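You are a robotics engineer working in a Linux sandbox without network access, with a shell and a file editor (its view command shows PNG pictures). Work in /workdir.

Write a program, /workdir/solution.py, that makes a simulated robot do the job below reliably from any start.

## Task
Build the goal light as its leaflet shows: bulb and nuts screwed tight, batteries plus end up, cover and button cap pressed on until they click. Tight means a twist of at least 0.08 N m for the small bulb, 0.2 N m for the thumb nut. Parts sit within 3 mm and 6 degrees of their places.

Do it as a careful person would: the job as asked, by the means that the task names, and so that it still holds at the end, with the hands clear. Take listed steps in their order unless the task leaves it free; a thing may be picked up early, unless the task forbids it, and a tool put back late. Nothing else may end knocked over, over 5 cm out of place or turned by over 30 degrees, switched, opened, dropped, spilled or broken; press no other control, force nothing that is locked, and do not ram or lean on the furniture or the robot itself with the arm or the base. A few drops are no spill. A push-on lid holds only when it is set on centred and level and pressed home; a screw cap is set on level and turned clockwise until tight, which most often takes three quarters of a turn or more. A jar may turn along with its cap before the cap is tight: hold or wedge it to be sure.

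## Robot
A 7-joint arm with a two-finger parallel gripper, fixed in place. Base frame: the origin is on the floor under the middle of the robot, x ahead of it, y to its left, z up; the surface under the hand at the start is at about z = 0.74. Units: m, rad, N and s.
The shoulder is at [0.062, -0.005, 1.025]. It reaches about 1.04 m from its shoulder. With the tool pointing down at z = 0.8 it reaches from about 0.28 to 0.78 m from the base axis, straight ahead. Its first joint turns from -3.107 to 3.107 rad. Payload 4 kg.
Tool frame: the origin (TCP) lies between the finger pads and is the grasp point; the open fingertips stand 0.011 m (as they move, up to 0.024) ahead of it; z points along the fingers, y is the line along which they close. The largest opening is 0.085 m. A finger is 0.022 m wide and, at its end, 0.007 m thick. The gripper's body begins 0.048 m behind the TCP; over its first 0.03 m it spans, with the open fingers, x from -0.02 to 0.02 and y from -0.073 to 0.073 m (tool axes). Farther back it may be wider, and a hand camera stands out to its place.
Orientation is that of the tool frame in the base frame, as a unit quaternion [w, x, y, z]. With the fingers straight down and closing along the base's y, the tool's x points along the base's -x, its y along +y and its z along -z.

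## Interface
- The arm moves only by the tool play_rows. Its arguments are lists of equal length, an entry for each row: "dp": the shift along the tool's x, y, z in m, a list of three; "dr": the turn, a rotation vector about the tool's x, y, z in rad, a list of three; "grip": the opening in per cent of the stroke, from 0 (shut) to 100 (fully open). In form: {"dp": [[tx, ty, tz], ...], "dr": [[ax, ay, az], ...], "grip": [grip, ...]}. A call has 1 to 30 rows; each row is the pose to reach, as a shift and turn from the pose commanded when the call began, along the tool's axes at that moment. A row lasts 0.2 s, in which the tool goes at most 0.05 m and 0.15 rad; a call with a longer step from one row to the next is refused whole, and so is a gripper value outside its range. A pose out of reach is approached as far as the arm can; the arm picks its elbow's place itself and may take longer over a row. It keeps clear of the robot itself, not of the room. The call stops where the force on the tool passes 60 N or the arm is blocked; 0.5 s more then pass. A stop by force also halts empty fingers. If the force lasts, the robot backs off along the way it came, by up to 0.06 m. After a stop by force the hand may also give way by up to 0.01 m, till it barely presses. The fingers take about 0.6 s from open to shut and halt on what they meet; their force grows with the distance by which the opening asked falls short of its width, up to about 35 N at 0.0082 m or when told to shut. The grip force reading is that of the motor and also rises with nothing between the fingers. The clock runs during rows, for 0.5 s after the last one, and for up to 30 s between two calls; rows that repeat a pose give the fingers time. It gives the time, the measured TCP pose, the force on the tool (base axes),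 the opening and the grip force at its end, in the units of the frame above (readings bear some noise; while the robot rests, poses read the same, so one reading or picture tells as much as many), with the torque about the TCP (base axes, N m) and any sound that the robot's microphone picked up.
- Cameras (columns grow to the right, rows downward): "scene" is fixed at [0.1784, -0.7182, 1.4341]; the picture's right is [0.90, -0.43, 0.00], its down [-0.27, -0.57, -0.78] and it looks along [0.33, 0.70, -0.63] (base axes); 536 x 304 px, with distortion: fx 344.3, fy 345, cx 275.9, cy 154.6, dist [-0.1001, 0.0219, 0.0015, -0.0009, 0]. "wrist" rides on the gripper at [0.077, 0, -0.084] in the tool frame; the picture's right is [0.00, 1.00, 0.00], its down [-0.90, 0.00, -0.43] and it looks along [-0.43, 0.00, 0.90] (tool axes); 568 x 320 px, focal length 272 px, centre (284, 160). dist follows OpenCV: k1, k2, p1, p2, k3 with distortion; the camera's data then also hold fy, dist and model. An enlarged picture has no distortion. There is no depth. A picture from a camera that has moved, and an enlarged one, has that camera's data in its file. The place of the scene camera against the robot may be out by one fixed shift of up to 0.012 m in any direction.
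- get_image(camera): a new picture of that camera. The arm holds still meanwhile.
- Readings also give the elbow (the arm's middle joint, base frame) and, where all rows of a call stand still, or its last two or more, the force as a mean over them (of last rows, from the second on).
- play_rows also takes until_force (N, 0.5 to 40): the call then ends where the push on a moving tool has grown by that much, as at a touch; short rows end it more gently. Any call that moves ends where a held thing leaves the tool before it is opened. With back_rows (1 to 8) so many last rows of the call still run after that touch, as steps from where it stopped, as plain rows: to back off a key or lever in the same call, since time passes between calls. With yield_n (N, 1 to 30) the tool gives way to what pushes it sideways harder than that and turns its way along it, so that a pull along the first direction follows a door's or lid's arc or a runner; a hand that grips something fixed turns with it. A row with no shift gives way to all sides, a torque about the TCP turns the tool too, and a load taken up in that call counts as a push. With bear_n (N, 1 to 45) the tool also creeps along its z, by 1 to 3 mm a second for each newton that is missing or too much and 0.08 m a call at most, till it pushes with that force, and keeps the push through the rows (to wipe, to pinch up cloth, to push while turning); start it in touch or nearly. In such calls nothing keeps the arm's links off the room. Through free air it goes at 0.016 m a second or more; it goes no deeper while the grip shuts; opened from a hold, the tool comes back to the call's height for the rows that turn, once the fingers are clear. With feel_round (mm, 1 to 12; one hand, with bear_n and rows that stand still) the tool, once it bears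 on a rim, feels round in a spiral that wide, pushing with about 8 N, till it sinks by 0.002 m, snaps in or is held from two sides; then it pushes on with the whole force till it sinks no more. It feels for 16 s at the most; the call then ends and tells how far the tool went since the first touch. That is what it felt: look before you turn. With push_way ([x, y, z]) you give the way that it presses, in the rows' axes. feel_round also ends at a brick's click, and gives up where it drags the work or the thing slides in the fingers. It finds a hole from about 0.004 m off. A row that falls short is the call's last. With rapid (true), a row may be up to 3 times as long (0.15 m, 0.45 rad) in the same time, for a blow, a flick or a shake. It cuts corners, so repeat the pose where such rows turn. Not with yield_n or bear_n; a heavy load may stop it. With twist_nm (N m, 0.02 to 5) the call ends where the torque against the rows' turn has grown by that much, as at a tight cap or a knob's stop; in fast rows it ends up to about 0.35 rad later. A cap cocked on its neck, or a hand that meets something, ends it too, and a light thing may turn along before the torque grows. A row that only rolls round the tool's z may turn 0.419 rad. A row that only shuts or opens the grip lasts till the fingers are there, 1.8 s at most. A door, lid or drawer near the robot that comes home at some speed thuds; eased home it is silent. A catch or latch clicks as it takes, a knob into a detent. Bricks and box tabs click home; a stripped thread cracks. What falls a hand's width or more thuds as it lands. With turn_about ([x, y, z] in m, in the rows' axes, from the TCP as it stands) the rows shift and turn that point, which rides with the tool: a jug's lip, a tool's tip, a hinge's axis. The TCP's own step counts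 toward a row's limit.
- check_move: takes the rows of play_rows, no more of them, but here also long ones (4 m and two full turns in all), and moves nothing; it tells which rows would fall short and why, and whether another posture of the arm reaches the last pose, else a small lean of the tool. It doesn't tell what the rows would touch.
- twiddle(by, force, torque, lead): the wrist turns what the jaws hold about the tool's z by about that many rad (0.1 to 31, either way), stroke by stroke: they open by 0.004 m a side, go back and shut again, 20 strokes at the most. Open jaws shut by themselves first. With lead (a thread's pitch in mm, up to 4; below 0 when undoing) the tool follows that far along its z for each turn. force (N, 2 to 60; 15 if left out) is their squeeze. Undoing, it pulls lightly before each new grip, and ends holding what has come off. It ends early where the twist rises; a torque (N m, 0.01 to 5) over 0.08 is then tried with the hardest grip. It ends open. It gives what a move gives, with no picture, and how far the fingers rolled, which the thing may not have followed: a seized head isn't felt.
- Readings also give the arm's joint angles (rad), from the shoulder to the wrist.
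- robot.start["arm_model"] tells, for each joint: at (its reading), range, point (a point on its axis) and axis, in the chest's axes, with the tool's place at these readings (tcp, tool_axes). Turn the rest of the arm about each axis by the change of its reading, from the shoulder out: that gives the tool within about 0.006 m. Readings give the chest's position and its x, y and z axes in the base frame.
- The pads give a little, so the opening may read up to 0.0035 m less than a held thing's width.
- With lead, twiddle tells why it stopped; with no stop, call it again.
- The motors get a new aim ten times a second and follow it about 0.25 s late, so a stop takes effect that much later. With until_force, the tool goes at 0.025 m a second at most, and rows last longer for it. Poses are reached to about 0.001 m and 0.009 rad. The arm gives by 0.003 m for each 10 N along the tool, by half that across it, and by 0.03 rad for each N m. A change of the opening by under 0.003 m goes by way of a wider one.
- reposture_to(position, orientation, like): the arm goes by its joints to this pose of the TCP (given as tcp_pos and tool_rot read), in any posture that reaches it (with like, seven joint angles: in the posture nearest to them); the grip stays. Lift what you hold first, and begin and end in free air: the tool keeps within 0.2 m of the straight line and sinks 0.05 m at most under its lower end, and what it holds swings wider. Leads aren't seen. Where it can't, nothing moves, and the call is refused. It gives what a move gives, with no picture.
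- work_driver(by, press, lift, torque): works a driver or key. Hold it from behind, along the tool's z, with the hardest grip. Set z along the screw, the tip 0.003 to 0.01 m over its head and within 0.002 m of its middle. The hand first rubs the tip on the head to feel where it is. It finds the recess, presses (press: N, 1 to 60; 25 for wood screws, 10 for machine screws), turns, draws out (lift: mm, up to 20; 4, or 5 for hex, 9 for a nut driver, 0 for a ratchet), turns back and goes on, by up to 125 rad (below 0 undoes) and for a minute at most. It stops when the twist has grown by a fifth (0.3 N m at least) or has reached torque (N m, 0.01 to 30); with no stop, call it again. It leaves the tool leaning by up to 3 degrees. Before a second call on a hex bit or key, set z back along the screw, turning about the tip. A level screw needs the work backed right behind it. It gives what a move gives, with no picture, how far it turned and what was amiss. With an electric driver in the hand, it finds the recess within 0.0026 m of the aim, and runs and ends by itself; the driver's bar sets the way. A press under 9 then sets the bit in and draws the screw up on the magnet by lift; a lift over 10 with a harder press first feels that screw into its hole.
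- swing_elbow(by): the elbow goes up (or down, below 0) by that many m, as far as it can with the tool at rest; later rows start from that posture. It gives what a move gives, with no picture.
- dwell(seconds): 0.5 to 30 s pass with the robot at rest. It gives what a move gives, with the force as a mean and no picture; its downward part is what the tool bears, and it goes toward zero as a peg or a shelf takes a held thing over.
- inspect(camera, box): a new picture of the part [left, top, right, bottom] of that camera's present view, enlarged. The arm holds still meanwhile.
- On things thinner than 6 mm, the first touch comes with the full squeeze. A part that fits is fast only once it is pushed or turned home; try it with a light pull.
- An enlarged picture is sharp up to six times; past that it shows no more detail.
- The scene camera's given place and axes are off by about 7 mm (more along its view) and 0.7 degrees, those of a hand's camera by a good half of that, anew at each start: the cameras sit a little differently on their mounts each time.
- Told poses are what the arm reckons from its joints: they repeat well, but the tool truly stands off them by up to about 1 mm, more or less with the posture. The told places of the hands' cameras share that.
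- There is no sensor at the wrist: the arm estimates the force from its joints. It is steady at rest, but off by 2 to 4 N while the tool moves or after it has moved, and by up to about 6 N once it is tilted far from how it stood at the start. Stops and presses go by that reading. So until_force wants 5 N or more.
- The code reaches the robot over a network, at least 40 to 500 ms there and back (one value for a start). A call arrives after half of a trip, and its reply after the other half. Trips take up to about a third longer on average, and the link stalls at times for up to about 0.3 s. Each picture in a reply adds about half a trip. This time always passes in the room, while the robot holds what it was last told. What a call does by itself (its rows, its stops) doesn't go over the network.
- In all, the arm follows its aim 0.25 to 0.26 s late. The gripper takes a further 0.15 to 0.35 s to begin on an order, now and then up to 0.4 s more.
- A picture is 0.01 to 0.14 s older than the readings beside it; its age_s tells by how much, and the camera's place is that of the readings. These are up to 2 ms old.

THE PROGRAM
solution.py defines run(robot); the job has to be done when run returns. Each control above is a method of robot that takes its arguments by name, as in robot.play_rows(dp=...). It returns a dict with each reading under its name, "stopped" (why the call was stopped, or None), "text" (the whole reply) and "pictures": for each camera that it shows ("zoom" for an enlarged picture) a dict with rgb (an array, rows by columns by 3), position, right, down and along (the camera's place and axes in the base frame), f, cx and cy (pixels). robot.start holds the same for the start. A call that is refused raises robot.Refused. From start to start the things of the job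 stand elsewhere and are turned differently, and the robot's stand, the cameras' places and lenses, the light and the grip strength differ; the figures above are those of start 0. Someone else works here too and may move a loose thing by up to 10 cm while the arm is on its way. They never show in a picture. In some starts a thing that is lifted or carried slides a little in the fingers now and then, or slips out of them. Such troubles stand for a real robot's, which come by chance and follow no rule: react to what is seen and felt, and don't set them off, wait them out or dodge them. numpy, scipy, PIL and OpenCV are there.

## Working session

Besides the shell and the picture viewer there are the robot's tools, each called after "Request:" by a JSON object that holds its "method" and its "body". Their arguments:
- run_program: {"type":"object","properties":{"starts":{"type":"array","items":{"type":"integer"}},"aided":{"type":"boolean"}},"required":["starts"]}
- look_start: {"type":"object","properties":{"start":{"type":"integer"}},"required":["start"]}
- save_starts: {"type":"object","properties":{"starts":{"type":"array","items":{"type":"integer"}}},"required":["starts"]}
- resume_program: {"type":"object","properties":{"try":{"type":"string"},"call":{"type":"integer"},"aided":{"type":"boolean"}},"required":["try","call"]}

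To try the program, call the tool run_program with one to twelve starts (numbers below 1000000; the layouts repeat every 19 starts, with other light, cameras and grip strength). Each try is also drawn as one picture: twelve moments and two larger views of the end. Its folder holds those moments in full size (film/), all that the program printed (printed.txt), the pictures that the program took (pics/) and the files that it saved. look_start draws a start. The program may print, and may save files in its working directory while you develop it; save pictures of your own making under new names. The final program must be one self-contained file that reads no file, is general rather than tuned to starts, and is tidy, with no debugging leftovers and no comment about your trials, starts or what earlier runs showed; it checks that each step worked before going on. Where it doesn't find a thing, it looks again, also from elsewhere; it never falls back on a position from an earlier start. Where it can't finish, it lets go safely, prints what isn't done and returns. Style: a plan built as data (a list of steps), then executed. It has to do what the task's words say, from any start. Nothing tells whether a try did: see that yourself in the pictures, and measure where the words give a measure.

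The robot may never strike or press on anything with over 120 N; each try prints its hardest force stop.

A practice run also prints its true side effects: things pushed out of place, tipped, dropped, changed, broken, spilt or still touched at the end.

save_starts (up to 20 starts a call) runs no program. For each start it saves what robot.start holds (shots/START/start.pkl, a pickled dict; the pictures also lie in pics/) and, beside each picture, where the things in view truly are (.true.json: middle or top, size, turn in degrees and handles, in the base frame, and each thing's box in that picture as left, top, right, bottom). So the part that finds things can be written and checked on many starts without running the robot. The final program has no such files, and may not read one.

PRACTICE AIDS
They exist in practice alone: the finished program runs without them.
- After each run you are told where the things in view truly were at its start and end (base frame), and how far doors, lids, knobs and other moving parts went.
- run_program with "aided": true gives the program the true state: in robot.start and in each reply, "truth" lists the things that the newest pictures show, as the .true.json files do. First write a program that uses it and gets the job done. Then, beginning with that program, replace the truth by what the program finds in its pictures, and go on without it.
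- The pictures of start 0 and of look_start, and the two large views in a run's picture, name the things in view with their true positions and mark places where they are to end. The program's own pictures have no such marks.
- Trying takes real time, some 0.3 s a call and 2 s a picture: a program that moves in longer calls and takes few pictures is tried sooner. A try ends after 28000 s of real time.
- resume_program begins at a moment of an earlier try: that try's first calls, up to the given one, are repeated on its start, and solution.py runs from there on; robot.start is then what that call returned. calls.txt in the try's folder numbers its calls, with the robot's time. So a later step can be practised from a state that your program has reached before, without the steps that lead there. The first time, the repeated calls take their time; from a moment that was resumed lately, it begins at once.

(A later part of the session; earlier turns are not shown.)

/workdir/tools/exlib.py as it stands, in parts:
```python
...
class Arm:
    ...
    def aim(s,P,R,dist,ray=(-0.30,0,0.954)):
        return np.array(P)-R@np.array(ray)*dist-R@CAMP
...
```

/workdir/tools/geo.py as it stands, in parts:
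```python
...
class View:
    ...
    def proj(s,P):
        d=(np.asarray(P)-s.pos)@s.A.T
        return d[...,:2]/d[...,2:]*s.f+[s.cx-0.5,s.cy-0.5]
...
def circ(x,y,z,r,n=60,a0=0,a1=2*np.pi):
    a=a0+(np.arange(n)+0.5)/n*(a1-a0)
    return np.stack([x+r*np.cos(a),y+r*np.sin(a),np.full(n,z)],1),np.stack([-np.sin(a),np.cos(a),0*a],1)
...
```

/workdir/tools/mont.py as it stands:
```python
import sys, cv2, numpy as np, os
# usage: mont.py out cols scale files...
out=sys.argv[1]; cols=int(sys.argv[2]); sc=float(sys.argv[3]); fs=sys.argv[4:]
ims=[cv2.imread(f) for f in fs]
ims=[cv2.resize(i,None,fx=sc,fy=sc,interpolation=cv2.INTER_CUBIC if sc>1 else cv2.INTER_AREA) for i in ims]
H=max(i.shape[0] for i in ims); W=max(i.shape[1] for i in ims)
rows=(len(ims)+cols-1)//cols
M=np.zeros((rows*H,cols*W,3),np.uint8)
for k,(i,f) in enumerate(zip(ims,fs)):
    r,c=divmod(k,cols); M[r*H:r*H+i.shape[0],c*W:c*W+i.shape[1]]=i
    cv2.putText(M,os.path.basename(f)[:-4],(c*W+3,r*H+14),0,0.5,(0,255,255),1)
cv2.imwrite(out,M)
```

```bash
cd /workdir; cat runs/014_start0/printed.txt
```

```text
over [-0.1, 0.3, -0.1] [3, 0, -1] | 
down [0.5, 0.0, -0.3] [3, 0, -1] | rest [0.4, 0.2, 0.2] [3, 0, -1] | 
z [0.3, 0.2, -0.6] [3, 0, -1] | z [-0.1, 0.2, -0.3] [3, 0, -1] | z [-0.1, -0.1, 0.1] [3, 0, -1] | z [0.4, -0.3, -0.5] [3, 0, -1] | z [0.3, -0.3, -0.3] [3, 0, -1] | z [0.2, -0.2, -0.1] [3, 0, -1] | 
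(0.3, 0) [-0.2, -0.2, -0.3] [3, 0, -1] | (0.3, 0) [-0.5, -0.2, -0.3] [3, 0, -1] | (0.3, 0) [0.4, -0.1, -0.4] [3, 0, -1] | (0.3, 0) [-0.2, -0.5, -0.1] [3, 0, -1] | (-0.5, 0) [0.3, -0.5, -0.1] [3, 0, -1] | (-0.5, 0) [0.0, 0.1, -0.3] [3, 0, -1] | (-0.5, 0) [0.5, 0.1, -0.2] [3, 0, -1] | (0, 0.4) [0.5, -0.3, -0.2] [3, 0, -1] | (0, 0.4) [0.5, -0.7, -0.2] [3, 0, -1] | (0, 0.4) [-0.2, 0.4, -0.1] [3, 0, -1] | (0, -0.5) [0.4, -0.8, 0.1] [3, 0, -1] | (0, -0.5) [0.4, -0.2, 0.0] [3, 0, -1] | (0, -0.5) [0.4, 0.3, 0.0] [3, 0, -1] | 
up [-0.3, 0.0, 0.1] [3, 0, -1] | dn [-0.2, -0.1, 0.0] [3, 0, -1] | up [-0.1, 0.0, -0.2] [3, 0, -1] | dn [-0.1, 0.1, 0.1] [3, 0, -1] | up [0.0, -0.4, 0.2] [3, 0, -1] | dn [-0.2, -0.2, 0.1] [3, 0, -1] | up [-0.3, -0.2, 0.1] [3, 0, -1] | dn [-0.1, -0.4, 0.2] [3, 0, -1] | 
rest [0.0, -0.4, 0.2] [3, 0, -1] | rest [0.0, -0.5, 0.2] [3, 0, -1] | rest [0.0, -0.5, 0.2] [3, 0, -1] | rest [0.0, -0.5, 0.2] [3, 0, -1] | 55.5
over [-0.3, -0.1, 0.2] [4, -2, 0] | 
down [0.4, -0.1, 0.0] [4, 0, 0] | rest [0.3, -0.1, 0.4] [4, -2, 0] | 
z [0.6, 0.0, -0.3] [4, -2, 0] | z [-0.3, 0.5, -0.4] [4, 0, 0] | z [-0.2, 0.4, 0.5] [4, -2, 0] | z [0.2, 0.4, -0.3] [4, -2, 0] | z [0.3, 0.3, -0.5] [4, 0, 0] | z [0.2, 0.2, 0.4] [4, -2, 0] | 
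(0.3, 0) [0.1, 0.1, -0.4] [4, -2, 0] | (0.3, 0) [-0.2, 0.1, -0.3] [4, -2, 0] | (0.3, 0) [0.0, 0.0, -0.7] [4, 0, 0] | (0.3, 0) [-0.3, 0.2, -0.3] [4, -2, 0] | (-0.5, 0) [0.2, 0.2, -0.3] [4, -2, 0] | (-0.5, 0) [0.7, 0.2, -0.3] [4, -2, 0] | (-0.5, 0) [-0.1, -0.4, -0.1] [4, -2, 0] | (0, 0.4) [-0.1, -0.7, -0.3] [4, -2, 0] | (0, 0.4) [0.2, 0.0, 0.0] [4, -2, 0] | (0, 0.4) [0.1, -0.5, -0.1] [4, -2, 0] | (0, -0.5) [0.1, 0.0, 0.0] [4, -2, 0] | (0, -0.5) [0.1, 0.5, 0.0] [4, -2, 0] | (0, -0.5) [0.0, 0.1, -0.3] [4, -2, 0] | 
up [-0.1, 0.0, -0.1] [4, -2, 0] | dn [-0.1, 0.5, 0.1] [4, 0, 0] | up [-0.4, 0.3, 0.1] [4, -2, 0] | dn [-0.3, 0.3, 0.1] [4, 0, 0] | up [-0.2, 0.3, 0.0] [4, -2, 0] | dn [-0.4, 0.5, -0.3] [4, 0, 0] | up [0.1, 0.4, -0.1] [4, -2, 0] | dn [-0.3, 0.4, -0.2] [4, 0, 0] | 
rest [-0.2, 0.4, 0.2] [4, -2, 0] | rest [-0.2, 0.4, 0.1] [4, -2, 0] | rest [-0.2, 0.4, 0.1] [4, -2, 0] | rest [-0.2, 0.4, 0.1] [4, -2, 0] | 104.0
```

Request:
{"method": "save_starts", "body": {"starts": [19,20,21,22,23,24,25,26,27,28,29,30,31,32,33,34,35,36,37,38]}}

```text
shots/19: start.pkl, pics/000_scene.true.json, pics/000_wrist.true.json
shots/20: start.pkl, pics/000_scene.true.json, pics/000_wrist.true.json
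shots/21: start.pkl, pics/000_scene.true.json, pics/000_wrist.true.json
shots/22: start.pkl, pics/000_scene.true.json, pics/000_wrist.true.json
shots/23: start.pkl, pics/000_scene.true.json, pics/000_wrist.true.json
shots/24: start.pkl, pics/000_scene.true.json, pics/000_wrist.true.json
shots/25: start.pkl, pics/000_scene.true.json, pics/000_wrist.true.json
shots/26: start.pkl, pics/000_scene.true.json, pics/000_wrist.true.json
shots/27: start.pkl, pics/000_scene.true.json, pics/000_wrist.true.json
shots/28: start.pkl, pics/000_scene.true.json, pics/000_wrist.true.json
shots/29: start.pkl, pics/000_scene.true.json, pics/000_wrist.true.json
shots/30: start.pkl, pics/000_scene.true.json, pics/000_wrist.true.json
shots/31: start.pkl, pics/000_scene.true.json, pics/000_wrist.true.json
shots/32: start.pkl, pics/000_scene.true.json, pics/000_wrist.true.json
shots/33: start.pkl, pics/000_scene.true.json, pics/000_wrist.true.json
shots/34: start.pkl, pics/000_scene.true.json, pics/000_wrist.true.json
shots/35: start.pkl, pics/000_scene.true.json, pics/000_wrist.true.json
shots/36: start.pkl, pics/000_scene.true.json, pics/000_wrist.true.json
shots/37: start.pkl, pics/000_scene.true.json, pics/000_wrist.true.json
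shots/38: start.pkl, pics/000_scene.true.json, pics/000_wrist.true.json
```

```bash
cd /workdir; python3 tools/mont.py view/a.png 5 0.66 $(for s in $(seq 14 38); do echo shots/$s/pics/000_wrist.png; done); cat > /tmp/c.py <<'EOF'
import sys; sys.path.insert(0,'tools')
from geo import *
import json
K={'red lens':[(15,75)],'yellow button cap':[(10,18)],'thumb nut':[(8,15)],'blue battery':[(7,49)],'small bulb':[(5,44)],'battery cover':[(10,37)],'wire guard':[(38,3)],'lamp reflector':[(19.5,12)],'goal light base':[(10,28)],'bulb rest':[(16,18)]}
out={k:[] for k in K}; tabs=[]
for s in range(39):
    d=pickle.load(open(f'shots/{s}/start.pkl','rb')); v=View(d['pictures']['wrist']); T=json.load(open(f'shots/{s}/pics/000_wrist.true.json'))['things']
    im=v.img+4; L=np.log(im); F=np.stack([L[...,0]-L[...,1],L[...,1]-L[...,2],L.mean(2)],-1)
    g=np.stack(np.meshgrid(np.arange(.33,.8,.01),np.arange(-.4,.6,.01),[.74]),-1).reshape(-1,3); uv=v.proj(g).round().astype(int); uv=uv[(uv[:,0]>=0)&(uv[:,0]<568)&(uv[:,1]>=0)&(uv[:,1]<320)]
    t=np.median(F[uv[:,1],uv[:,0]],0); tabs.append(t); F=F-t
    for o in T:
        if o['name'] in K:
            r,h=K[o['name']][0]; P,_=circ(o['centre'][0],o['centre'][1],.74+h/1e3,r/1e3,24); uv=v.proj(P).round().astype(int)
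            if (uv[:,0].min()>0 and uv[:,0].max()<567 and uv[:,1].min()>0 and uv[:,1].max()<200): out[o['name']].append(np.median(F[uv[:,1],uv[:,0]],0))
np.set_printoptions(suppress=True,precision=2,linewidth=200)
print('table',np.percentile(tabs,[0,10,50,90,100],axis=0).T.tolist().__repr__()[:0],np.percentile(tabs,[0,10,50,90,100],axis=0).T)
for k,v in out.items(): print(k,len(v),*np.percentile(v,[0,10,50,90,100],axis=0).T)
EOF
python3 /tmp/c.py
```

```text
table  [[0.2  0.22 0.24 0.27 0.3 ]
 [0.24 0.26 0.29 0.32 0.35]
 [4.54 4.6  4.76 4.9  5.03]]
red lens 9 [1.23 1.26 1.51 1.56 1.59] [-0.24 -0.23 -0.2  -0.19 -0.19] [-0.91 -0.86 -0.71 -0.49 -0.48]
yellow button cap 19 [-0.23 -0.22 -0.07 -0.03 -0.03] [0.18 0.33 1.01 1.87 2.04] [-0.28 -0.18  0.15  0.62  0.76]
thumb nut 34 [-0.25 -0.16  0.05  0.09  0.11] [-0.27  0.18  0.76  0.92  1.05] [-1.1  -0.99 -0.58  0.46  0.82]
blue battery 27 [-0.27 -0.23 -0.22 -0.17 -0.1 ] [-0.32 -0.3  -0.26 -0.19 -0.14] [-0.51 -0.37  0.08  0.63  0.81]
small bulb 9 [-0.27 -0.27 -0.23 -0.18 -0.07] [-0.32 -0.3  -0.26 -0.22 -0.08] [0.21 0.46 0.66 0.76 0.85]
battery cover 12 [-0.25 -0.25 -0.23 -0.21 -0.21] [-0.36 -0.35 -0.34 -0.31 -0.31] [-0.9  -0.83 -0.66 -0.45 -0.44]
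wire guard 10 [-0.22 -0.21 -0.18 -0.1  -0.08] [-0.28 -0.27 -0.24 -0.16 -0.13] [-0.05 -0.04  0.19  0.48  0.59]
lamp reflector 15 [-0.22 -0.21 -0.12 -0.04 -0.04] [-0.29 -0.27 -0.17 -0.06 -0.02] [-0.21 -0.05  0.15  0.42  0.63]
goal light base 21 [0.06 0.06 0.08 0.09 0.1 ] [-0.7  -0.69 -0.68 -0.67 -0.66] [-0.16 -0.1   0.04  0.22  0.3 ]
bulb rest 18 [-0.14 -0.12 -0.05 -0.04 -0.03] [-0.01 -0.    0.02  0.02  0.04] [0.34 0.37 0.44 0.52 0.66]
```

View /workdir/view/a.png

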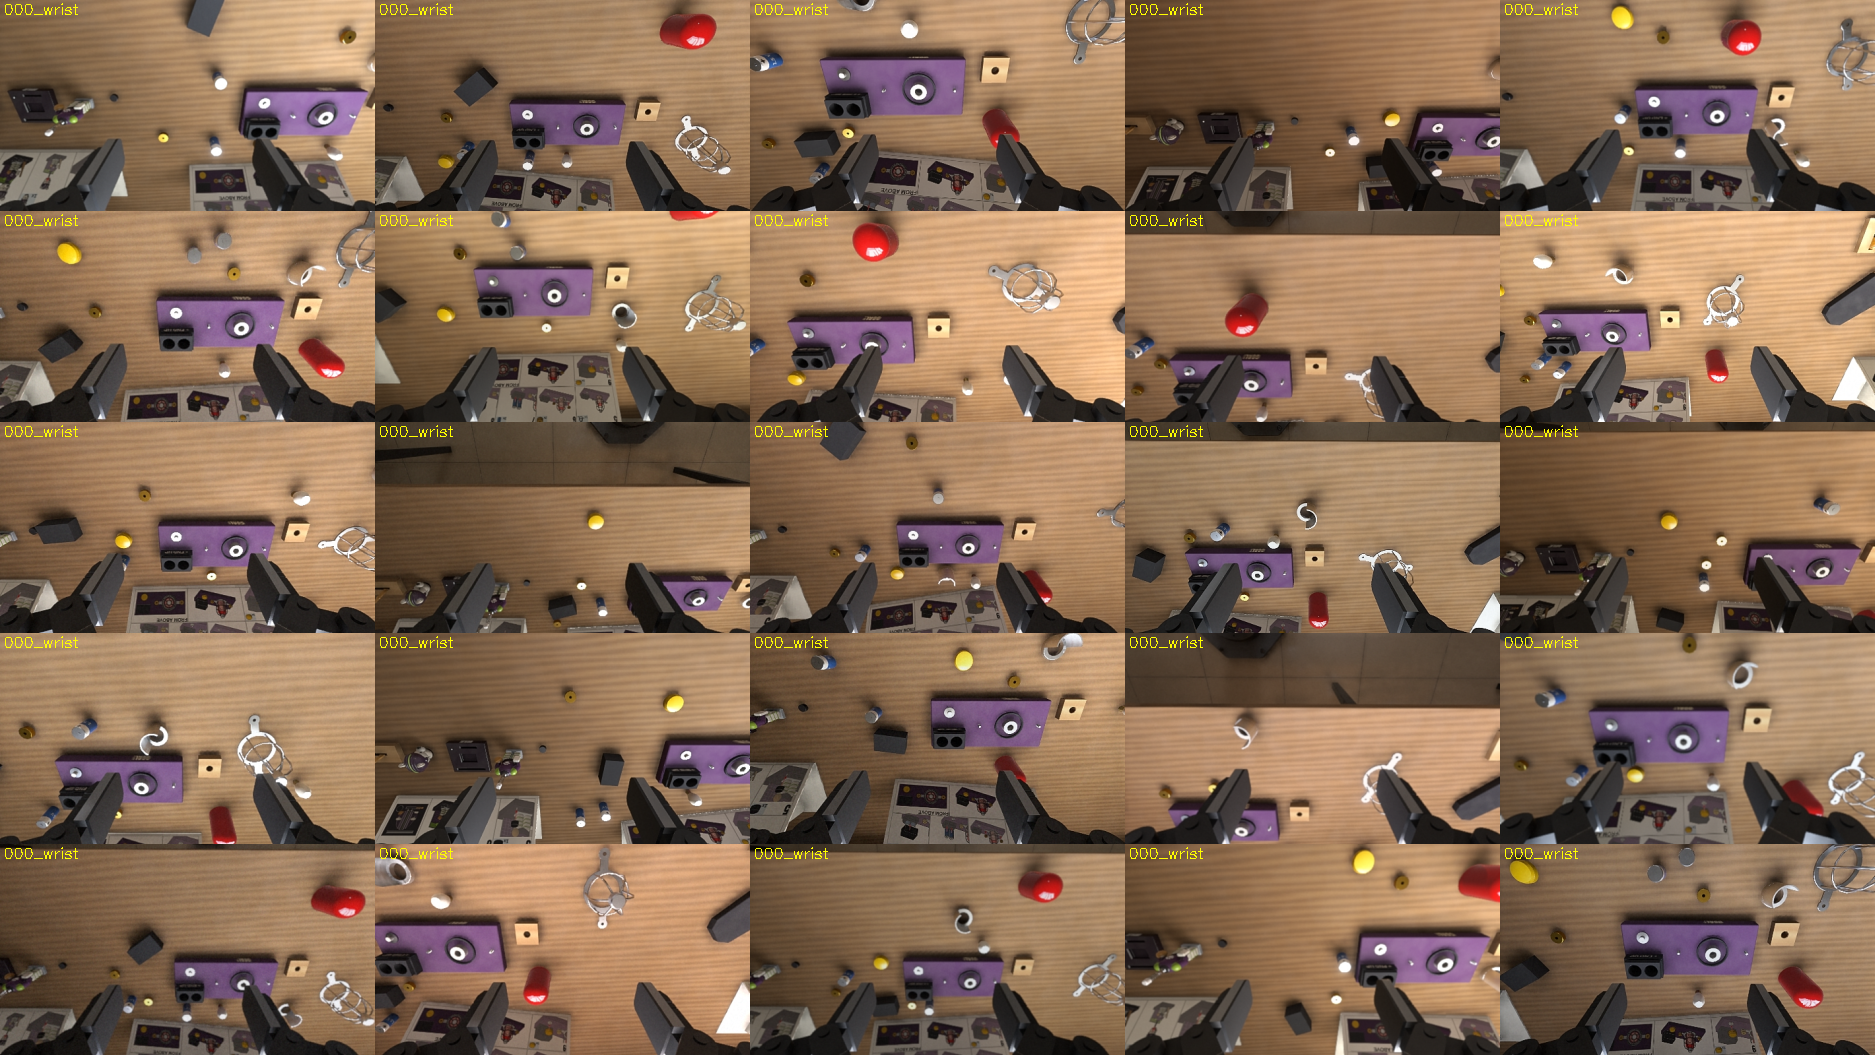

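```bash
mkdir -p /workdir/src; cd /workdir/src; cat > a_geometry.py <<'EOF'
"""Builds the goal light: bulb, reflector, lens, guard, nuts, batteries, cover, button cap.

Everything is found with the hand camera: colour proposes where a thing may be, and an edge
model of the thing confirms and measures it. Lengths are in millimetres, angles in radians,
and poses are 4 x 4 matrices in the robot's base frame.
"""
from dataclasses import dataclass
from itertools import product
from math import atan2, ceil, pi

import cv2
import numpy as np
from numpy.linalg import inv, norm
from scipy.spatial.transform import Rotation

TABLE = 740.0
UP = np.array([0.0, 0.0, 1.0])
DOWN = np.diag([-1.0, 1.0, -1.0])


class Mishap(Exception):
    """Something went wrong that a fresh look and another attempt may put right."""


# ---------------------------------------------------------------- poses

def turn(*vector):
    return Rotation.from_rotvec(vector).as_matrix()


def rotvec(matrix):
    return Rotation.from_matrix(matrix[:3, :3]).as_rotvec()


def pose(place=(0, 0, 0), axes=np.eye(3)):
    result = np.eye(4)
    result[:3, :3], result[:3, 3] = axes, place
    return result


def apply(frame, points):
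    return np.asarray(points, float) @ frame[:3, :3].T + frame[:3, 3]


def shifted(frame, shift):
    return pose(shift) @ frame


def raised(frame, height):
    return shifted(frame, height * UP)


def turned(frame, rotation, pivot):
    return pose(pivot - rotation @ pivot, rotation) @ frame


def wrap(angle, period=2 * pi):
    return (angle + period / 2) % period - period / 2


def heading(frame):
    return atan2(frame[1, 0], frame[0, 0])


def slant(frame):
    """The angle between a thing's own axis and the vertical."""
    return np.arccos(np.clip(frame[2, 2], -1, 1))


def apart(a, b):
    return norm(a[:2, 3] - b[:2, 3])


def hand_axes(yaw, lean=0.0):
    """Fingers down; yaw pi puts the camera on the +x side, and a lean tips the fingers that way."""
    return turn(0, 0, yaw) @ turn(0, lean, 0) @ DOWN


def split(frame):
    """A hand pose as its tilt (a level rotation vector) and its yaw."""
    axis = np.cross(-UP, frame[:3, 2])
    tilt = axis * atan2(norm(axis), -frame[2, 2]) / max(norm(axis), 1e-9)
    return tilt, heading(turn(*-tilt) @ frame[:3, :3] @ DOWN)


def ramp(value, low, high):
    return np.clip((value - low) / (high - low), 0, 1)


# ---------------------------------------------------------------- shapes
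# An edge is an array with a row for each of its points: the place, then the tangent.

SPACING = 2.5
SKIN = 0.5


def arc(radius, z, at=(0, 0), start=0.0, stop=2 * pi):
    count = max(10, int(radius * (stop - start) / SPACING))
    a = start + (np.arange(count) + 0.5) / count * (stop - start)
    return np.column_stack([at[0] + radius * np.cos(a), at[1] + radius * np.sin(a), z + 0 * a,
                            -np.sin(a), np.cos(a), 0 * a])


def line(start, stop, spacing=SPACING):
    way = np.subtract(stop, start)
    count = max(2, int(norm(way) / spacing))
    places = start + np.outer((np.arange(count) + 0.5) / count, way)
    return np.hstack([places, np.tile(way / norm(way), (count, 1))])


def rectangle(x0, x1, y0, y1, z, spacing=SPACING):
    corners = [(x0, y0, z), (x1, y0, z), (x1, y1, z), (x0, y1, z)]
    return np.vstack([line(corners[i - 1], corners[i], spacing) for i in range(4)])


class Block:
    def __init__(self, x0, x1, y0, y1, z0, z1):
        self.low, self.high = np.array([x0, y0, z0], float), np.array([x1, y1, z1], float)
        self.corners = np.array(list(product(*zip(self.low, self.high))))

    def holds(self, points):
        return ((points > self.low + SKIN) & (points < self.high - SKIN)).all(-1)

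    def distance(self, points):
        """How far points lie outside the block; below zero inside it."""
        out = np.maximum(self.low - points, points - self.high)
        return norm(np.maximum(out, 0), axis=-1) + np.minimum(out.max(-1), 0)

    def edges(self):
        return np.vstack([line(a, b) for a, b in product(self.corners, repeat=2)
                          if (a != b).sum() == 1 and (a <= b).all()])

    def silhouette(self, eye):
        return np.empty((0, 6))


class Lathe:
    """A body of revolution, given by (radius, height) from the bottom up."""

    def __init__(self, *profile, bore=0.0, at=(0, 0), half=False):
        self.r, self.z = np.array([(0, profile[0][1]), *profile, (0, profile[-1][1])], float).T
        self.bore, self.at, self.half = bore, np.array([*at, 0.0]), half
        self.corners = np.vstack([arc(r, z, at)[:, :3] for r, z in profile])

    def holds(self, points):
        x, y, z = np.moveaxis(points - self.at, -1, 0)
        r = np.hypot(x, y)
        inside = (z > self.z[0] + SKIN) & (z < self.z[-1] - SKIN)
        inside &= r < np.interp(z, self.z[1:-1], self.r[1:-1]) - SKIN
        if self.bore:
            inside &= r > self.bore + SKIN
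        return inside & (y > 0) if self.half else inside

    def silhouette(self, eye):
        x, y, z = eye - self.at
        away, bearing = max(np.hypot(x, y), 1e-6), atan2(y, x)
        out, up = np.diff(self.z), -np.diff(self.r)
        offset = out * self.r[:-1] + up * (self.z[:-1] - z)
        edges = [np.empty((0, 6))]
        for i in range(1, len(out)):
            rim = arc(self.r[i], self.z[i])
            towards = rim[:, :2] @ (x, y) / self.r[i]
            faces = out[i - 1:i + 1, None] * towards > offset[i - 1:i + 1, None]
            edges.append(rim[faces[0] != faces[1]])
            if abs(offset[i]) < out[i] * away:
                spread = np.arccos(offset[i] / (out[i] * away))
                for a in (bearing - spread, bearing + spread):
                    edges.append(line(*[(self.r[j] * np.cos(a), self.r[j] * np.sin(a), self.z[j])
                                        for j in (i, i + 1)]))
        edges = np.vstack(edges)
        return (edges[edges[:, 1] > 0] if self.half else edges) + [*self.at, 0, 0, 0]


class Shape:
    """Solids, which hide what is behind them and have a silhouette, and fixed edges."""

    def __init__(self, solids, *edges):
        self.solids, self.fixed = solids, np.vstack(edges)
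        self.corners = np.vstack([solid.corners for solid in solids])
        self.box = Block(*np.column_stack([self.corners.min(0), self.corners.max(0)]).ravel())
        self.middle = (self.box.low + self.box.high) / 2
        self.height = self.box.high[2]
        self.radius = norm(self.corners[:, :2], axis=1).max()

    def edges(self, eye):
        return np.vstack([self.fixed] + [solid.silhouette(eye) for solid in self.solids])

    def holds(self, points):
        inside = self.box.holds(points)
        near = points[inside]
        inside[inside] = np.any([solid.holds(near) for solid in self.solids], 0)
        return inside


EOF
cat > b_parts.py <<'EOF'
# ---------------------------------------------------------------- the kit
# A part's origin is the middle of its underside; the base's lies on the table under the socket.

STUDS = ((0, 70), (0, -70))
CELLS = ((30, -125.5), (30, -158.5))
HOLDER = (30, -142)
BUTTON = (-32, -142)
PLATE = 28.0

BASE_SHAPE = Shape(
    [Block(-60, 60, -185, 90, 0, PLATE), Block(10.25, 49.75, -176.75, -107.25, PLATE, 58),
     Lathe((15.5, PLATE), (15.5, 44)), Lathe((32.6, PLATE), (32.6, 35), bore=29.8),
     Lathe((12, PLATE), (12, 32), at=BUTTON), Lathe((5, 32), (5, 40.5), at=BUTTON),
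     *[Lathe((3, PLATE), (3, 38.5), (2, 39.5), at=at) for at in STUDS]],
    rectangle(-60, 60, -185, 90, PLATE, 7), rectangle(10.25, 49.75, -176.75, -107.25, 58),
    arc(15.5, 44), arc(12, 32, BUTTON), *[arc(14.3, 58, at) for at in CELLS])

BULB_SHAPE = Shape([Lathe((6.7, 0), (6.7, 11.5), (14, 28), (14, 40), (9, 48))], arc(6.7, 11.5))

REFLECTOR_SHAPE = Shape(
    [Lathe((23.5, 0), (23.5, 12), bore=15.9), Lathe((23.5, 12), (23.5, 56), bore=21.4, half=True)],
    arc(15.9, 12), arc(23.5, 12), arc(23.5, 56, stop=pi), arc(21.4, 56, stop=pi),
    *[line((x, 0, 12), (x, 0, 56)) for x in (-23.5, -21.4, 21.4, 23.5)])

LENS_SHAPE = Shape(
    [Lathe((29, 0), *[(29 * np.cos(a), 69 + 23 * np.sin(a)) for a in np.linspace(0, 1.45, 8)])],
    arc(29, 0))

GUARD_SHAPE = Shape(
    [Lathe((42, 0), (42, 3.5), bore=33.6), Lathe((12, 96), (12, 115), (10, 117)),
     *[Lathe((11, 0), (11, 3.5), at=(x, 0)) for x in (-70, 70)],
     Block(-70, -38, -8, 8, 0, 3.5), Block(38, 70, -8, 8, 0, 3.5)],
    arc(33.6, 3.5), *[arc(3.4, 3.5, (x, 0)) for x in (-70, 70)],
    *[line((42 * s, y, 3.5), (62 * s, y, 3.5)) for s in (-1, 1) for y in (-8, 8)])

NUT_SHAPE = Shape([Lathe((9, 0), (9, 4), (12.8, 4), (12.8, 14.3), (12.1, 15))],
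                  arc(3, 15), arc(12.5, 14.6))

BATTERY_SHAPE = Shape([Lathe((13.1, 0), (13.1, 47), (12, 48.2)), Lathe((4, 48.2), (4, 50))],
                      arc(12.6, 47.6))

COVER_BLOCK = Block(-38.3, 38.3, -23.2, 23.2, 0, 37)
COVER_SHAPE = Shape([COVER_BLOCK], COVER_BLOCK.edges())

CAP_SHAPE = Shape([Lathe((18, 0), (20, 3.5), (20, 13), (18, 18))], arc(18, 18))

REST_SHAPE = Shape([Block(-25, 25, -25, 25, 0, 18)], rectangle(-25, 25, -25, 25, 18), arc(7.5, 18))


@dataclass(frozen=True, eq=False)
class Kind:
    name: str
    shape: Shape
    cues: tuple = ()         # (colour, height, inner radius, outer radius, weight) seen from above
    count: int = 1
    period: float = 0.0      # the turn after which it looks the same; 0 for a round thing
    width: float = 0.0       # between the fingers
    tips: float = 0.0        # height of the fingertips above its underside
    yaws: tuple = ()         # yaws of the hand against it that suit the seat; none: any does
    squeeze: float = 12.0    # how far the fingers are told to close past its width


BASE = Kind("base", BASE_SHAPE, period=2 * pi)
BULB = Kind("bulb", BULB_SHAPE, width=28, tips=22, squeeze=6,
            cues=(("pale", 38, 0, 11, 1), ("foreign", 38, 24, 30, -1), ("blue", 15, 0, 22, -4)))
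REFLECTOR = Kind("reflector", REFLECTOR_SHAPE, period=2 * pi, width=47, tips=10, yaws=(1.5 * pi,),
                 cues=(("pale", 12, 16, 23, 1), ("pale", 56, 20, 25, 1), ("foreign", 12, 40, 48, -1)))
LENS = Kind("lens", LENS_SHAPE, width=58, tips=32,
            cues=(("red", 60, 0, 24, 1), ("red", 60, 55, 65, -1)))
GUARD = Kind("guard", GUARD_SHAPE, period=pi, width=24, tips=103, yaws=(0.5 * pi, 1.5 * pi),
             cues=(("pale", 3, 35, 41, 1.3), ("foreign", 3, 50, 58, -1)))
NUT = Kind("thumb nut", NUT_SHAPE, count=2, width=25.7, tips=3,
           cues=(("yellow", 14, 4, 11, 0.5), ("foreign", 14, 4, 11, 0.5), ("foreign", 14, 17, 22, -1)))
BATTERY = Kind("battery", BATTERY_SHAPE, count=2, width=26, tips=33,
               cues=(("grey", 48, 0, 10, 0.7), ("blue", 15, 0, 22, 3), ("foreign", 48, 26, 32, -1)))
COVER = Kind("battery cover", COVER_SHAPE, period=pi, width=46.6, tips=14, yaws=(0, pi),
             cues=(("black", 37, 0, 22, 1), ("black", 37, 50, 58, -1)))
CAP = Kind("button cap", CAP_SHAPE, width=40, tips=4,
           cues=(("yellow", 17, 0, 17, 0.6), ("foreign", 17, 0, 17, 0.4), ("foreign", 17, 26, 32, -1)))
REST = Kind("bulb rest", REST_SHAPE, period=pi / 2,
            cues=(("bright", 18, 11, 23, 1), ("grey", 18, 11, 23, -1), ("bright", 18, 38, 44, -1)))
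LOOSE_KINDS = (BULB, REFLECTOR, LENS, GUARD, NUT, BATTERY, COVER, CAP, REST)


@dataclass(eq=False)
class Thing:
    kind: Kind
    pose: np.ndarray

    @property
    def shape(self):
        return self.kind.shape

    @property
    def middle(self):
        return apply(self.pose, self.shape.middle)

    @property
    def corners(self):
        return apply(self.pose, self.shape.corners)


EOF
cat > c_arm.py <<'EOF'
# ---------------------------------------------------------------- the arm

SHOULDER = np.array([60.0, 0.0, 1025.0])
UPPER_ARM, FOREARM, WRIST = 421.0, 314.0, 309.5
STROKE = 85.2
CAMERA = pose((77, 0, -84), np.array([[0, 1, 0], [-0.9022, 0, -0.4313], [-0.4313, 0, 0.9022]]).T)
FRAME = np.array([568, 320])
FOCAL = 272.0


def fingertip(opening):
    """How far the fingertips stand ahead of the tool's origin."""
    return np.interp(opening, (0, 28, 47, 58, 68, 85), (23.8, 23.7, 21.4, 19.4, 16.6, 10.8))


def fingers(opening, back):
    """Both fingers with their links as blocks in the tool frame, cut off at the depth `back`."""
    inner, tip = opening / 2, fingertip(opening)
    sections = ((11, inner, inner + 8, tip), (13, inner, inner + 14, tip - 17),
                (19.5, inner, min(inner + 33, 73), tip - 40))
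    return [Block(-x, x, *sorted((side * y0, side * y1)), back, z)
            for x, y0, y1, z in sections for side in (-1, 1)]


def hand(opening):
    """The whole hand as blocks in the tool frame, drawn out backwards along its approach."""
    housing = ((20, 20, 66, -48), (38, 38, 66, -72), (56, 0, 15, -78), (-58, 98, 15, -68),
               (46, 86, 48, -118))
    return fingers(opening, -300) + [Block(-a, b, -y, y, -300, z) for a, b, y, z in housing]


def azimuth(frame):
    return atan2(frame[1, 3] - SHOULDER[1], frame[0, 3] - SHOULDER[0])


def roll(frame):
    """About what the last joint reads at this hand pose."""
    return wrap(split(frame)[1] - azimuth(frame) - pi)


def overreach(frame):
    """By how much the wrist would have to lie beyond a comfortably stretched arm."""
    return norm(apply(frame, (0, 0, -WRIST)) - SHOULDER) - 718


def reachable(frame):
    wrist = apply(frame, (0, 0, -WRIST)) - SHOULDER
    span = norm(wrist)
    if overreach(frame) > 0 or span < 290 or abs(roll(frame)) > 2.8:
        return False
    along = wrist / span
    above = UP - along * along[2]
    foot = (span ** 2 + UPPER_ARM ** 2 - FOREARM ** 2) / (2 * span)
    elbow = foot * along + np.sqrt(UPPER_ARM ** 2 - foot ** 2) * above / norm(above)
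    return (wrist - elbow) @ frame[:3, 2] / FOREARM > np.cos(1.98)


def within_reach(frame):
    """The same pose, drawn in towards the robot as far as need be."""
    inwards = -np.array([np.cos(azimuth(frame)), np.sin(azimuth(frame)), 0])
    for _ in range(60):
        if overreach(frame) > 0:
            frame = shifted(frame, 4 * inwards)
    return frame


def path(start, goal, pace):
    """Poses from start to goal, at most `pace` apart, that turn the way the last joint allows."""
    tilts = split(start)[0], split(goal)[0]
    yaws = [azimuth(frame) + pi + roll(frame) for frame in (start, goal)]
    if abs(wrap(yaws[1] - yaws[0])) < 0.2 < abs(yaws[1] - yaws[0]):
        yaws[1] = yaws[0] + wrap(yaws[1] - yaws[0])
    angle = np.hypot(yaws[1] - yaws[0], norm(tilts[1] - tilts[0]))
    count = max(1, ceil(norm(goal[:3, 3] - start[:3, 3]) / pace), ceil(angle / 0.135))
    return [pose((1 - s) * start[:3, 3] + s * goal[:3, 3],
                 turn(*((1 - s) * tilts[0] + s * tilts[1])) @ hand_axes((1 - s) * yaws[0] + s * yaws[1]))
            for s in np.arange(1, count + 1) / count]


class Arm:
    """Moves by poses in the base frame and keeps track of the pose last commanded."""

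    def __init__(self, robot):
        self.robot = robot
        self.sounds = []
        self.read(robot.start)
        self.aim, self.grip = self.pose, self.opening

    def read(self, reply):
        w, x, y, z = reply["tool_rot"]
        self.pose = pose(1000 * np.array(reply["tcp_pos"]), Rotation.from_quat((x, y, z, w)).as_matrix())
        self.opening = 1000 * reply["opening"]
        self.joints = reply["joint angles"]
        self.sounds += [row for row in reply["text"].splitlines() if row.startswith("heard")]
        return reply["stopped"] or ""

    def play(self, poses, grips=None, **options):
        """Runs the poses as rows and returns why they stopped, if they did."""
        grips = grips or [self.grip] * len(poses)
        for first in range(0, len(poses), 30):
            rows = [inv(self.aim) @ frame for frame in poses[first:first + 30]]
            openings = np.clip(grips[first:first + 30], 0, STROKE)
            stopped = self.read(self.robot.play_rows(
                dp=[(row[:3, 3] / 1000).tolist() for row in rows],
                dr=[rotvec(row).tolist() for row in rows],
                grip=(100 * (openings / STROKE)).tolist(), **options))
            start, self.aim, self.grip = self.aim, self.aim @ rows[-1], openings[-1]
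            if "on the row's line" in stopped:
                way = self.aim[:3, 3] - start[:3, 3]
                self.aim = shifted(self.aim, way * (way @ (self.pose - self.aim)[:3, 3]) / (way @ way))
            elif stopped or norm((self.pose - self.aim)[:3, 3]) > 12:
                self.aim = self.pose
                return stopped or "fell short"
            if stopped:
                return stopped
        return ""

    def move(self, goal, pace=42.0, grip=None):
        """A move through free air."""
        poses = path(self.aim, goal, pace) + [goal]
        stopped = self.play(poses, None if grip is None else [grip] * len(poses))
        error = inv(self.aim) @ self.pose
        if stopped or norm(error[:3, 3]) > 4:
            self.aim = self.pose
            raise Mishap(f"a move was cut short ({stopped or 'fell short'})")
        self.aim = self.aim @ pose(0.25 * error[:3, 3], turn(*0.25 * rotvec(error)))

    def touch(self, goal, force=6.0, pace=3.0):
        """A slow straight move that ends at a touch; returns whether there was one."""
        stopped = self.play(path(self.aim, goal, pace), until_force=force)
        if stopped and "force" not in stopped:
            raise Mishap(f"a move was cut short ({stopped})")
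        return bool(stopped)

    def set_grip(self, opening):
        self.play([self.aim], [opening])

    def twiddle(self, **options):
        stopped = self.read(self.robot.twiddle(**options))
        self.aim, self.grip = self.pose, self.opening
        return stopped

    def reposture(self, goal):
        """Goes to the goal by the joints, ending with the elbow straight above the arm."""
        x, y, z, w = Rotation.from_matrix(goal[:3, :3]).as_quat()
        self.read(self.robot.reposture_to(
            position=(goal[:3, 3] / 1000).tolist(), orientation=[w, x, y, z],
            like=[azimuth(goal), 0.4, 0, 1.4, 0, 1.3, roll(goal)]))
        self.aim = goal if norm((goal - self.pose)[:3, 3]) < 3 else self.pose


EOF
cat > d_vision.py <<'EOF'
# ---------------------------------------------------------------- pictures

class Camera:
    """The hand camera, with the error of its mount and the table's colour as it sees it."""

    def __init__(self, arm):
        self.arm = arm
        self.mount = np.eye(4)
        self.wood = None

    def look(self, points=None):
        """A picture, enlarged round the points if there are any."""
        if points is None:
            picture = self.arm.robot.get_image(camera="wrist")["pictures"]["wrist"]
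        else:
            local = apply(inv(self.arm.pose @ CAMERA), points)
            pixels = FRAME / 2 + FOCAL * local[:, :2] / np.maximum(local[:, 2:], 20)
            low, high = np.clip([pixels.min(0) - 6, pixels.max(0) + 6], 0, FRAME)
            half = FRAME / 2 * np.clip(((high - low) / FRAME).max(), 0.2, 1)
            middle = np.clip((low + high) / 2, half, FRAME - half)
            box = np.rint([*(middle - half), *(middle + half)]).astype(int).tolist()
            picture = self.arm.robot.inspect(camera="wrist", box=box)["pictures"]["zoom"]
        return View(self, picture, self.arm.pose, self.arm.opening)


class View:
    def __init__(self, camera, picture, tool, opening):
        self.camera, self.tool = camera, tool
        axes = np.column_stack([picture[name] for name in ("right", "down", "along")])
        self.told = pose(1000 * np.array(picture["position"]), Rotation.from_matrix(axes).as_matrix())
        self.focal, self.centre = picture["f"], np.array([picture["cx"], picture["cy"]]) - 0.5
        self.image = cv2.GaussianBlur(picture["rgb"].astype(np.float32), (0, 0), 0.8)
        self.fields, self.shares = {}, None
        self.clear = np.ones(self.image.shape[:2], np.float32)
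        for block in fingers(opening, -52):
            self.hide(apply(tool, block.corners), 1.0)

    @property
    def pose(self):
        return self.told @ self.camera.mount

    def project(self, points):
        local = apply(inv(self.pose), points)
        return self.centre + self.focal * local[..., :2] / np.maximum(local[..., 2:], 5)

    def scale(self, point):
        """Pixels to the millimetre at this point."""
        return self.focal / max(apply(inv(self.pose), point)[2], 30)

    def hide(self, points, margin):
        """Leaves out the part of the picture that these points enclose."""
        hull = cv2.convexHull(np.rint(self.project(points)).astype(np.int32))
        cv2.fillConvexPoly(self.clear, hull, 0)
        cv2.polylines(self.clear, [hull], True, 0, 1 + int(2 * margin * self.scale(points.mean(0))))

    def sample(self, layer, pixels):
        pixels = pixels.astype(np.float32).reshape(-1, pixels.shape[-2], 2)
        return cv2.remap(layer, pixels, None, cv2.INTER_LINEAR)

    def shows(self, points):
        return self.sample(self.clear, self.project(np.atleast_2d(points)))[0] > 0.99

    def contour(self, thing, others=()):
        """The points of a thing's edges that are in sight, their pixels and their normals there."""
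        eye = self.pose[:3, 3]
        edges = thing.shape.edges(apply(inv(thing.pose), eye))
        points, tangents = apply(thing.pose, edges[:, :3]), edges[:, 3:] @ thing.pose[:3, :3].T
        seen = self.shows(points)
        rays = (eye - points[seen]) / norm(eye - points[seen], axis=1, keepdims=True)
        trail = points[seen, None] + rays[:, None] * np.r_[0:30:1.5, 30:130:3][:, None]
        seen[seen] = ~np.any([body.shape.holds(apply(inv(body.pose), trail)).any(1)
                              for body in (thing, *others)], 0)
        pixels = self.project(points[seen])
        along = self.project(points[seen] + 0.1 * tangents[seen]) - pixels
        normals = along[:, ::-1] * (-1, 1) / np.maximum(norm(along, axis=1, keepdims=True), 1e-9)
        return points[seen], pixels, normals

    def field(self, blur):
        """At each pixel the doubled direction of the edge there, of length 1 where it is clear."""
        blur = max(0.5, round(2 * blur) / 2)
        if blur not in self.fields:
            image = cv2.GaussianBlur(self.image, (0, 0), blur)
            gain = 2.5 * np.hypot(blur, 1.2) / 8 / (image.mean(2, keepdims=True) + 25)
            dx, dy = (gain * cv2.Sobel(image, -1, *order) for order in ((1, 0), (0, 1)))
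            xx, yy, xy = (dx * dx).sum(2), (dy * dy).sum(2), (dx * dy).sum(2)
            field = np.dstack([xx - yy, 2 * xy]) / (xx + yy + 0.1 ** 2)[..., None]
            self.fields[blur] = (field * self.clear[..., None]).astype(np.float32)
        return self.fields[blur]

    def edge_offsets(self, pixels, normals, window):
        """How far along its normal the nearest strong edge lies from each pixel, and if one does."""
        steps = np.arange(-window - 1, window + 1.1, 0.5)
        across = pixels[:, None] + steps[:, None] * normals[:, None]
        tangents = normals[:, None, ::-1] * (-1, 1)
        profile = sum(self.sample(self.image, across + s * tangents) for s in (-1.5, 0, 1.5)) / 3
        slope = norm(profile[:, 2:] - profile[:, :-2], axis=2)
        before, here, after, steps = slope[:, :-2], slope[:, 1:-1], slope[:, 2:], steps[2:-2]
        merit = here * ((here > before) & (here >= after)) * np.exp(-0.85 * (steps / window) ** 2)
        best = np.arange(len(pixels)), merit.argmax(1)
        bend = np.minimum(before[best] - 2 * here[best] + after[best], -1e-6)
        offsets = steps[best[1]] + np.clip(0.25 * (before[best] - after[best]) / bend, -0.5, 0.5)
        found = merit[best] > 1 + 0.012 * profile.mean((1, 2))
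        return offsets, found & (self.sample(self.clear, pixels + offsets[:, None] * normals)[0] > 0.99)

    def chroma(self):
        level = np.log(self.image + 4)
        return level[..., :2] - level[..., 1:], level.mean(2)

    def colour(self, name):
        """How much each pixel is of this colour, from 0 to 1."""
        if self.shares is None:
            chroma, level = self.chroma()
            warm, gold = np.moveaxis(chroma, 2, 0)
            odd = ramp(norm(chroma - self.camera.wood, axis=2), 0.11, 0.22)
            table, weight = (cv2.blur((1.001 - odd) * layer, (121, 121)) for layer in (level, 1))
            light = level - table / weight
            grey, bright = ramp(norm(chroma, axis=2), 0.3, 0.15), ramp(light, 0.2, 0.35)
            self.shares = dict(
                foreign=np.maximum(odd, bright), bright=bright, grey=grey,
                pale=grey * ramp(light, -0.6, -0.3), black=grey * ramp(light, -0.1, -0.3),
                red=ramp(warm, 0.6, 1.0), blue=ramp(warm, -0.15, -0.4),
                yellow=ramp(gold, 0.42, 0.65) * (warm < 0.6),
                purple=ramp(gold, -0.15, -0.3) * ramp(warm, 0.1, 0.2))
        return self.shares[name].astype(np.float32)


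def support(views, thing, others=(), grain=0.4, shifts=np.zeros((1, 3))):
    """For each shift of the thing, the share of its contour that the pictures bear out."""
    total, count = np.zeros(len(shifts)), 12
    for view in views:
        points, _, normals = view.contour(thing, others)
        if len(points):
            x, y = normals.T
            field = view.field(grain * view.scale(thing.middle))
            found = view.sample(field, view.project(points + shifts[:, None]))
            total += found[..., 0] @ (x * x - y * y) + found[..., 1] @ (2 * x * y)
            count += len(points)
    return total / count


def search(views, kind, poses, span, others=(), axes=np.eye(3)[:, :2], step=2.0):
    """The best of these poses, each shifted on a grid along two axes."""
    ticks = np.arange(-span, span + 0.1, step)
    shifts = np.array(list(product(ticks, ticks))) @ axes.T
    scores = np.array([support(views, Thing(kind, frame), others, step / 2, shifts) for frame in poses])
    which, shift = np.unravel_index(scores.argmax(), scores.shape)
    return Thing(kind, shifted(poses[which], shifts[shift]))


def fit(views, thing, freedom, others=(), axes=np.eye(3), reach=2.5, mount=(0,) * 6):
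    """Moves the thing till its edges meet those in the pictures, and returns their support.

    `freedom` is how far it may be expected to lie off along and about the axes; `mount` is the
    same for the camera on the hand, which is then corrected as well.
    """
    spread, total = np.array([*freedom, *mount], float), np.zeros(12)
    for window in (reach, reach * 0.6, reach * 0.4, 0.8, 0.6, 0.5):
        rows, offsets, limits = [], [], []
        for view in views:
            points, pixels, normals = view.contour(thing, others)
            if len(points) == 0:
                continue
            width = max(1.5, window * view.scale(thing.middle))
            offset, found = view.edge_offsets(pixels, normals, width)
            local = apply(inv(view.pose), points)
            depthwise = -(normals * (pixels - view.centre)).sum(1)
            pull = np.column_stack([view.focal * normals, depthwise]) / local[:, 2:]
            push = pull @ view.pose[:3, :3].T
            rows.append(np.hstack([push @ axes, np.cross(points - thing.middle, push) @ axes,
                                   -pull, -np.cross(local, pull)])[found])
            offsets.append(offset[found])
            limits.append(np.full(found.sum(), max(0.5, width / 3)))
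        if not rows:
            return 0.0
        rows, offsets, limits = np.vstack(rows) * spread, np.hstack(offsets), np.hstack(limits)
        change = np.zeros(12)
        for _ in range(6):
            weighted = rows.T / (1 + ((offsets - rows @ change) / limits) ** 2) / 4
            change = np.linalg.solve(weighted @ rows + np.eye(12), weighted @ offsets - total)
        total += change
        shift, swing, mount_shift, mount_swing = (change * spread).reshape(4, 3)
        thing.pose = shifted(turned(thing.pose, turn(*axes @ swing), thing.middle), axes @ shift)
        views[0].camera.mount = views[0].camera.mount @ pose(mount_shift, turn(*mount_swing))
    return support(views, thing, others)[0]


EOF
cat > ../tools/load.py <<'EOF'
import glob,pickle,types
_src=''.join(open(f).read() for f in sorted(glob.glob('/workdir/src/[a-z]_*.py')))
exec(compile(_src,'main','exec'))
np.set_printoptions(suppress=True,precision=2,linewidth=200)
def mkview(cam,item,opening=85):
    n,p,q,c=item[:4]
    return View(cam,c,pose(np.array(p)*1e3,Rotation.from_quat([*q[1:],q[0]]).as_matrix()),item[4] if len(item)>4 else opening)
def overlay(v,things,others=(),sc=1.5,gamma=0.8,mask=True):
    im=cv2.resize(((v.image/255).clip(0,1)**gamma*255).astype(np.uint8),None,fx=sc,fy=sc,interpolation=cv2.INTER_CUBIC)
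    if mask:
        cs,_=cv2.findContours(cv2.resize((v.clear<.5).astype(np.uint8),im.shape[1::-1]),cv2.RETR_LIST,cv2.CHAIN_APPROX_NONE); cv2.drawContours(im,cs,-1,(0,255,255),1)
    for t in things:
        for u in (v.contour(t,[o for o in (*things,*others) if o is not t])[1]+.5)*sc-.5: cv2.circle(im,(int(round(u[0])),int(round(u[1]))),1,(0,255,0),-1)
    return im
def sheet(ims,cols,fn='/workdir/view/a.png'):
    H=max(i.shape[0] for i in ims); W=max(i.shape[1] for i in ims); rows=(len(ims)+cols-1)//cols
    M=np.zeros((rows*H,cols*W,3),np.uint8)
    for k,i in enumerate(ims):
        r,c=divmod(k,cols); M[r*H:r*H+i.shape[0],c*W:c*W+i.shape[1]]=i
    cv2.imwrite(fn,M[:,:,::-1])
EOF
cat > /tmp/c.py <<'EOF'
import sys,time; sys.path.insert(0,'tools')
from load import *
ims=[]
for s in (6,13,17):
    log=pickle.load(open(f'runs/009_start{s}/close.pkl','rb')); T=pickle.load(open(f'runs/009_start{s}/truth.pkl','rb'))
    b=[t for t in T if t['name']=='goal light base'][0]['centre']
    cam=Camera(None); V=[mkview(cam,l) for l in log if l[0]=='cal']
    base=Thing(BASE,pose((b[0]*1e3,b[1]*1e3+47.5,740))); t=time.time()
    for r in (5,2.5):
        sc=fit(V,base,(10,10,0,0,0,.05),reach=r,mount=(3,3,3,.01,.01,.01))
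        print(s,round(sc,2),base.pose[:3,3],round(heading(base.pose),4),cam.mount[:3,3],rotvec(cam.mount)*1e3,round(time.time()-t,1))
    for v in V:
        b2=Thing(BASE,base.pose); sc=fit([v],b2,(3,3,0,0,0,.02)); print('   ',round(sc,2),(b2.pose-base.pose)[:2,3],round(1e3*(heading(b2.pose)-heading(base.pose)),1),end='')
    print()
    if s==17: ims+=[overlay(v,[base],sc=1.15) for v in V]
sheet(ims,3)
EOF
cd ..; python3 /tmp/c.py
```

```text
6 0.81 [621.17  33.5  740.  ] -0.0005 [4.95 0.06 5.97] [-5.78 -7.28  0.24] 0.3
6 0.81 [621.16  33.5  740.  ] -0.0007 [5.   0.06 6.01] [-5.81 -7.53  0.52] 0.5
    0.81 [ 0.07 -0.08] 0.0    0.82 [-0.01  0.06] -16.0    0.74 [0.07 0.16] 5.7    0.82 [0.03 0.04] -1.0    0.76 [ 0.02 -0.12] -1.4    0.8 [-0.01 -0.06] 0.0
13 0.82 [618.62 185.59 740.  ] -0.0026 [-1.56  0.77  3.8 ] [ 0.64 -1.5   3.46] 0.3
13 0.82 [618.62 185.59 740.  ] -0.0027 [-1.56  0.77  3.84] [ 0.66 -1.54  3.55] 0.5
    0.82 [ 0.12 -0.1 ] 1.2    0.81 [-0.04  0.02] 0.5    0.75 [0.03 0.04] 3.1    0.81 [0.03 0.03] -0.7    0.8 [0.08 0.08] -1.0    0.81 [-0.1  -0.04] 0.3
17 0.83 [670.41 185.84 740.  ] 0.0008 [-4.31 -0.06  1.4 ] [ 1.23  3.06 -4.04] 0.3
17 0.83 [670.4  185.84 740.  ] 0.0013 [-4.36 -0.02  1.44] [ 1.4   3.3  -4.48] 0.5
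    0.82 [ 0.08 -0.08] 0.4    0.8 [-0.02  0.12] 0.2    0.75 [0.01 0.02] 5.1    0.82 [0.05 0.44] -1.0    0.82 [-0.09 -0.15] -0.9    0.81 [ 0.09 -0.15] -0.7
```

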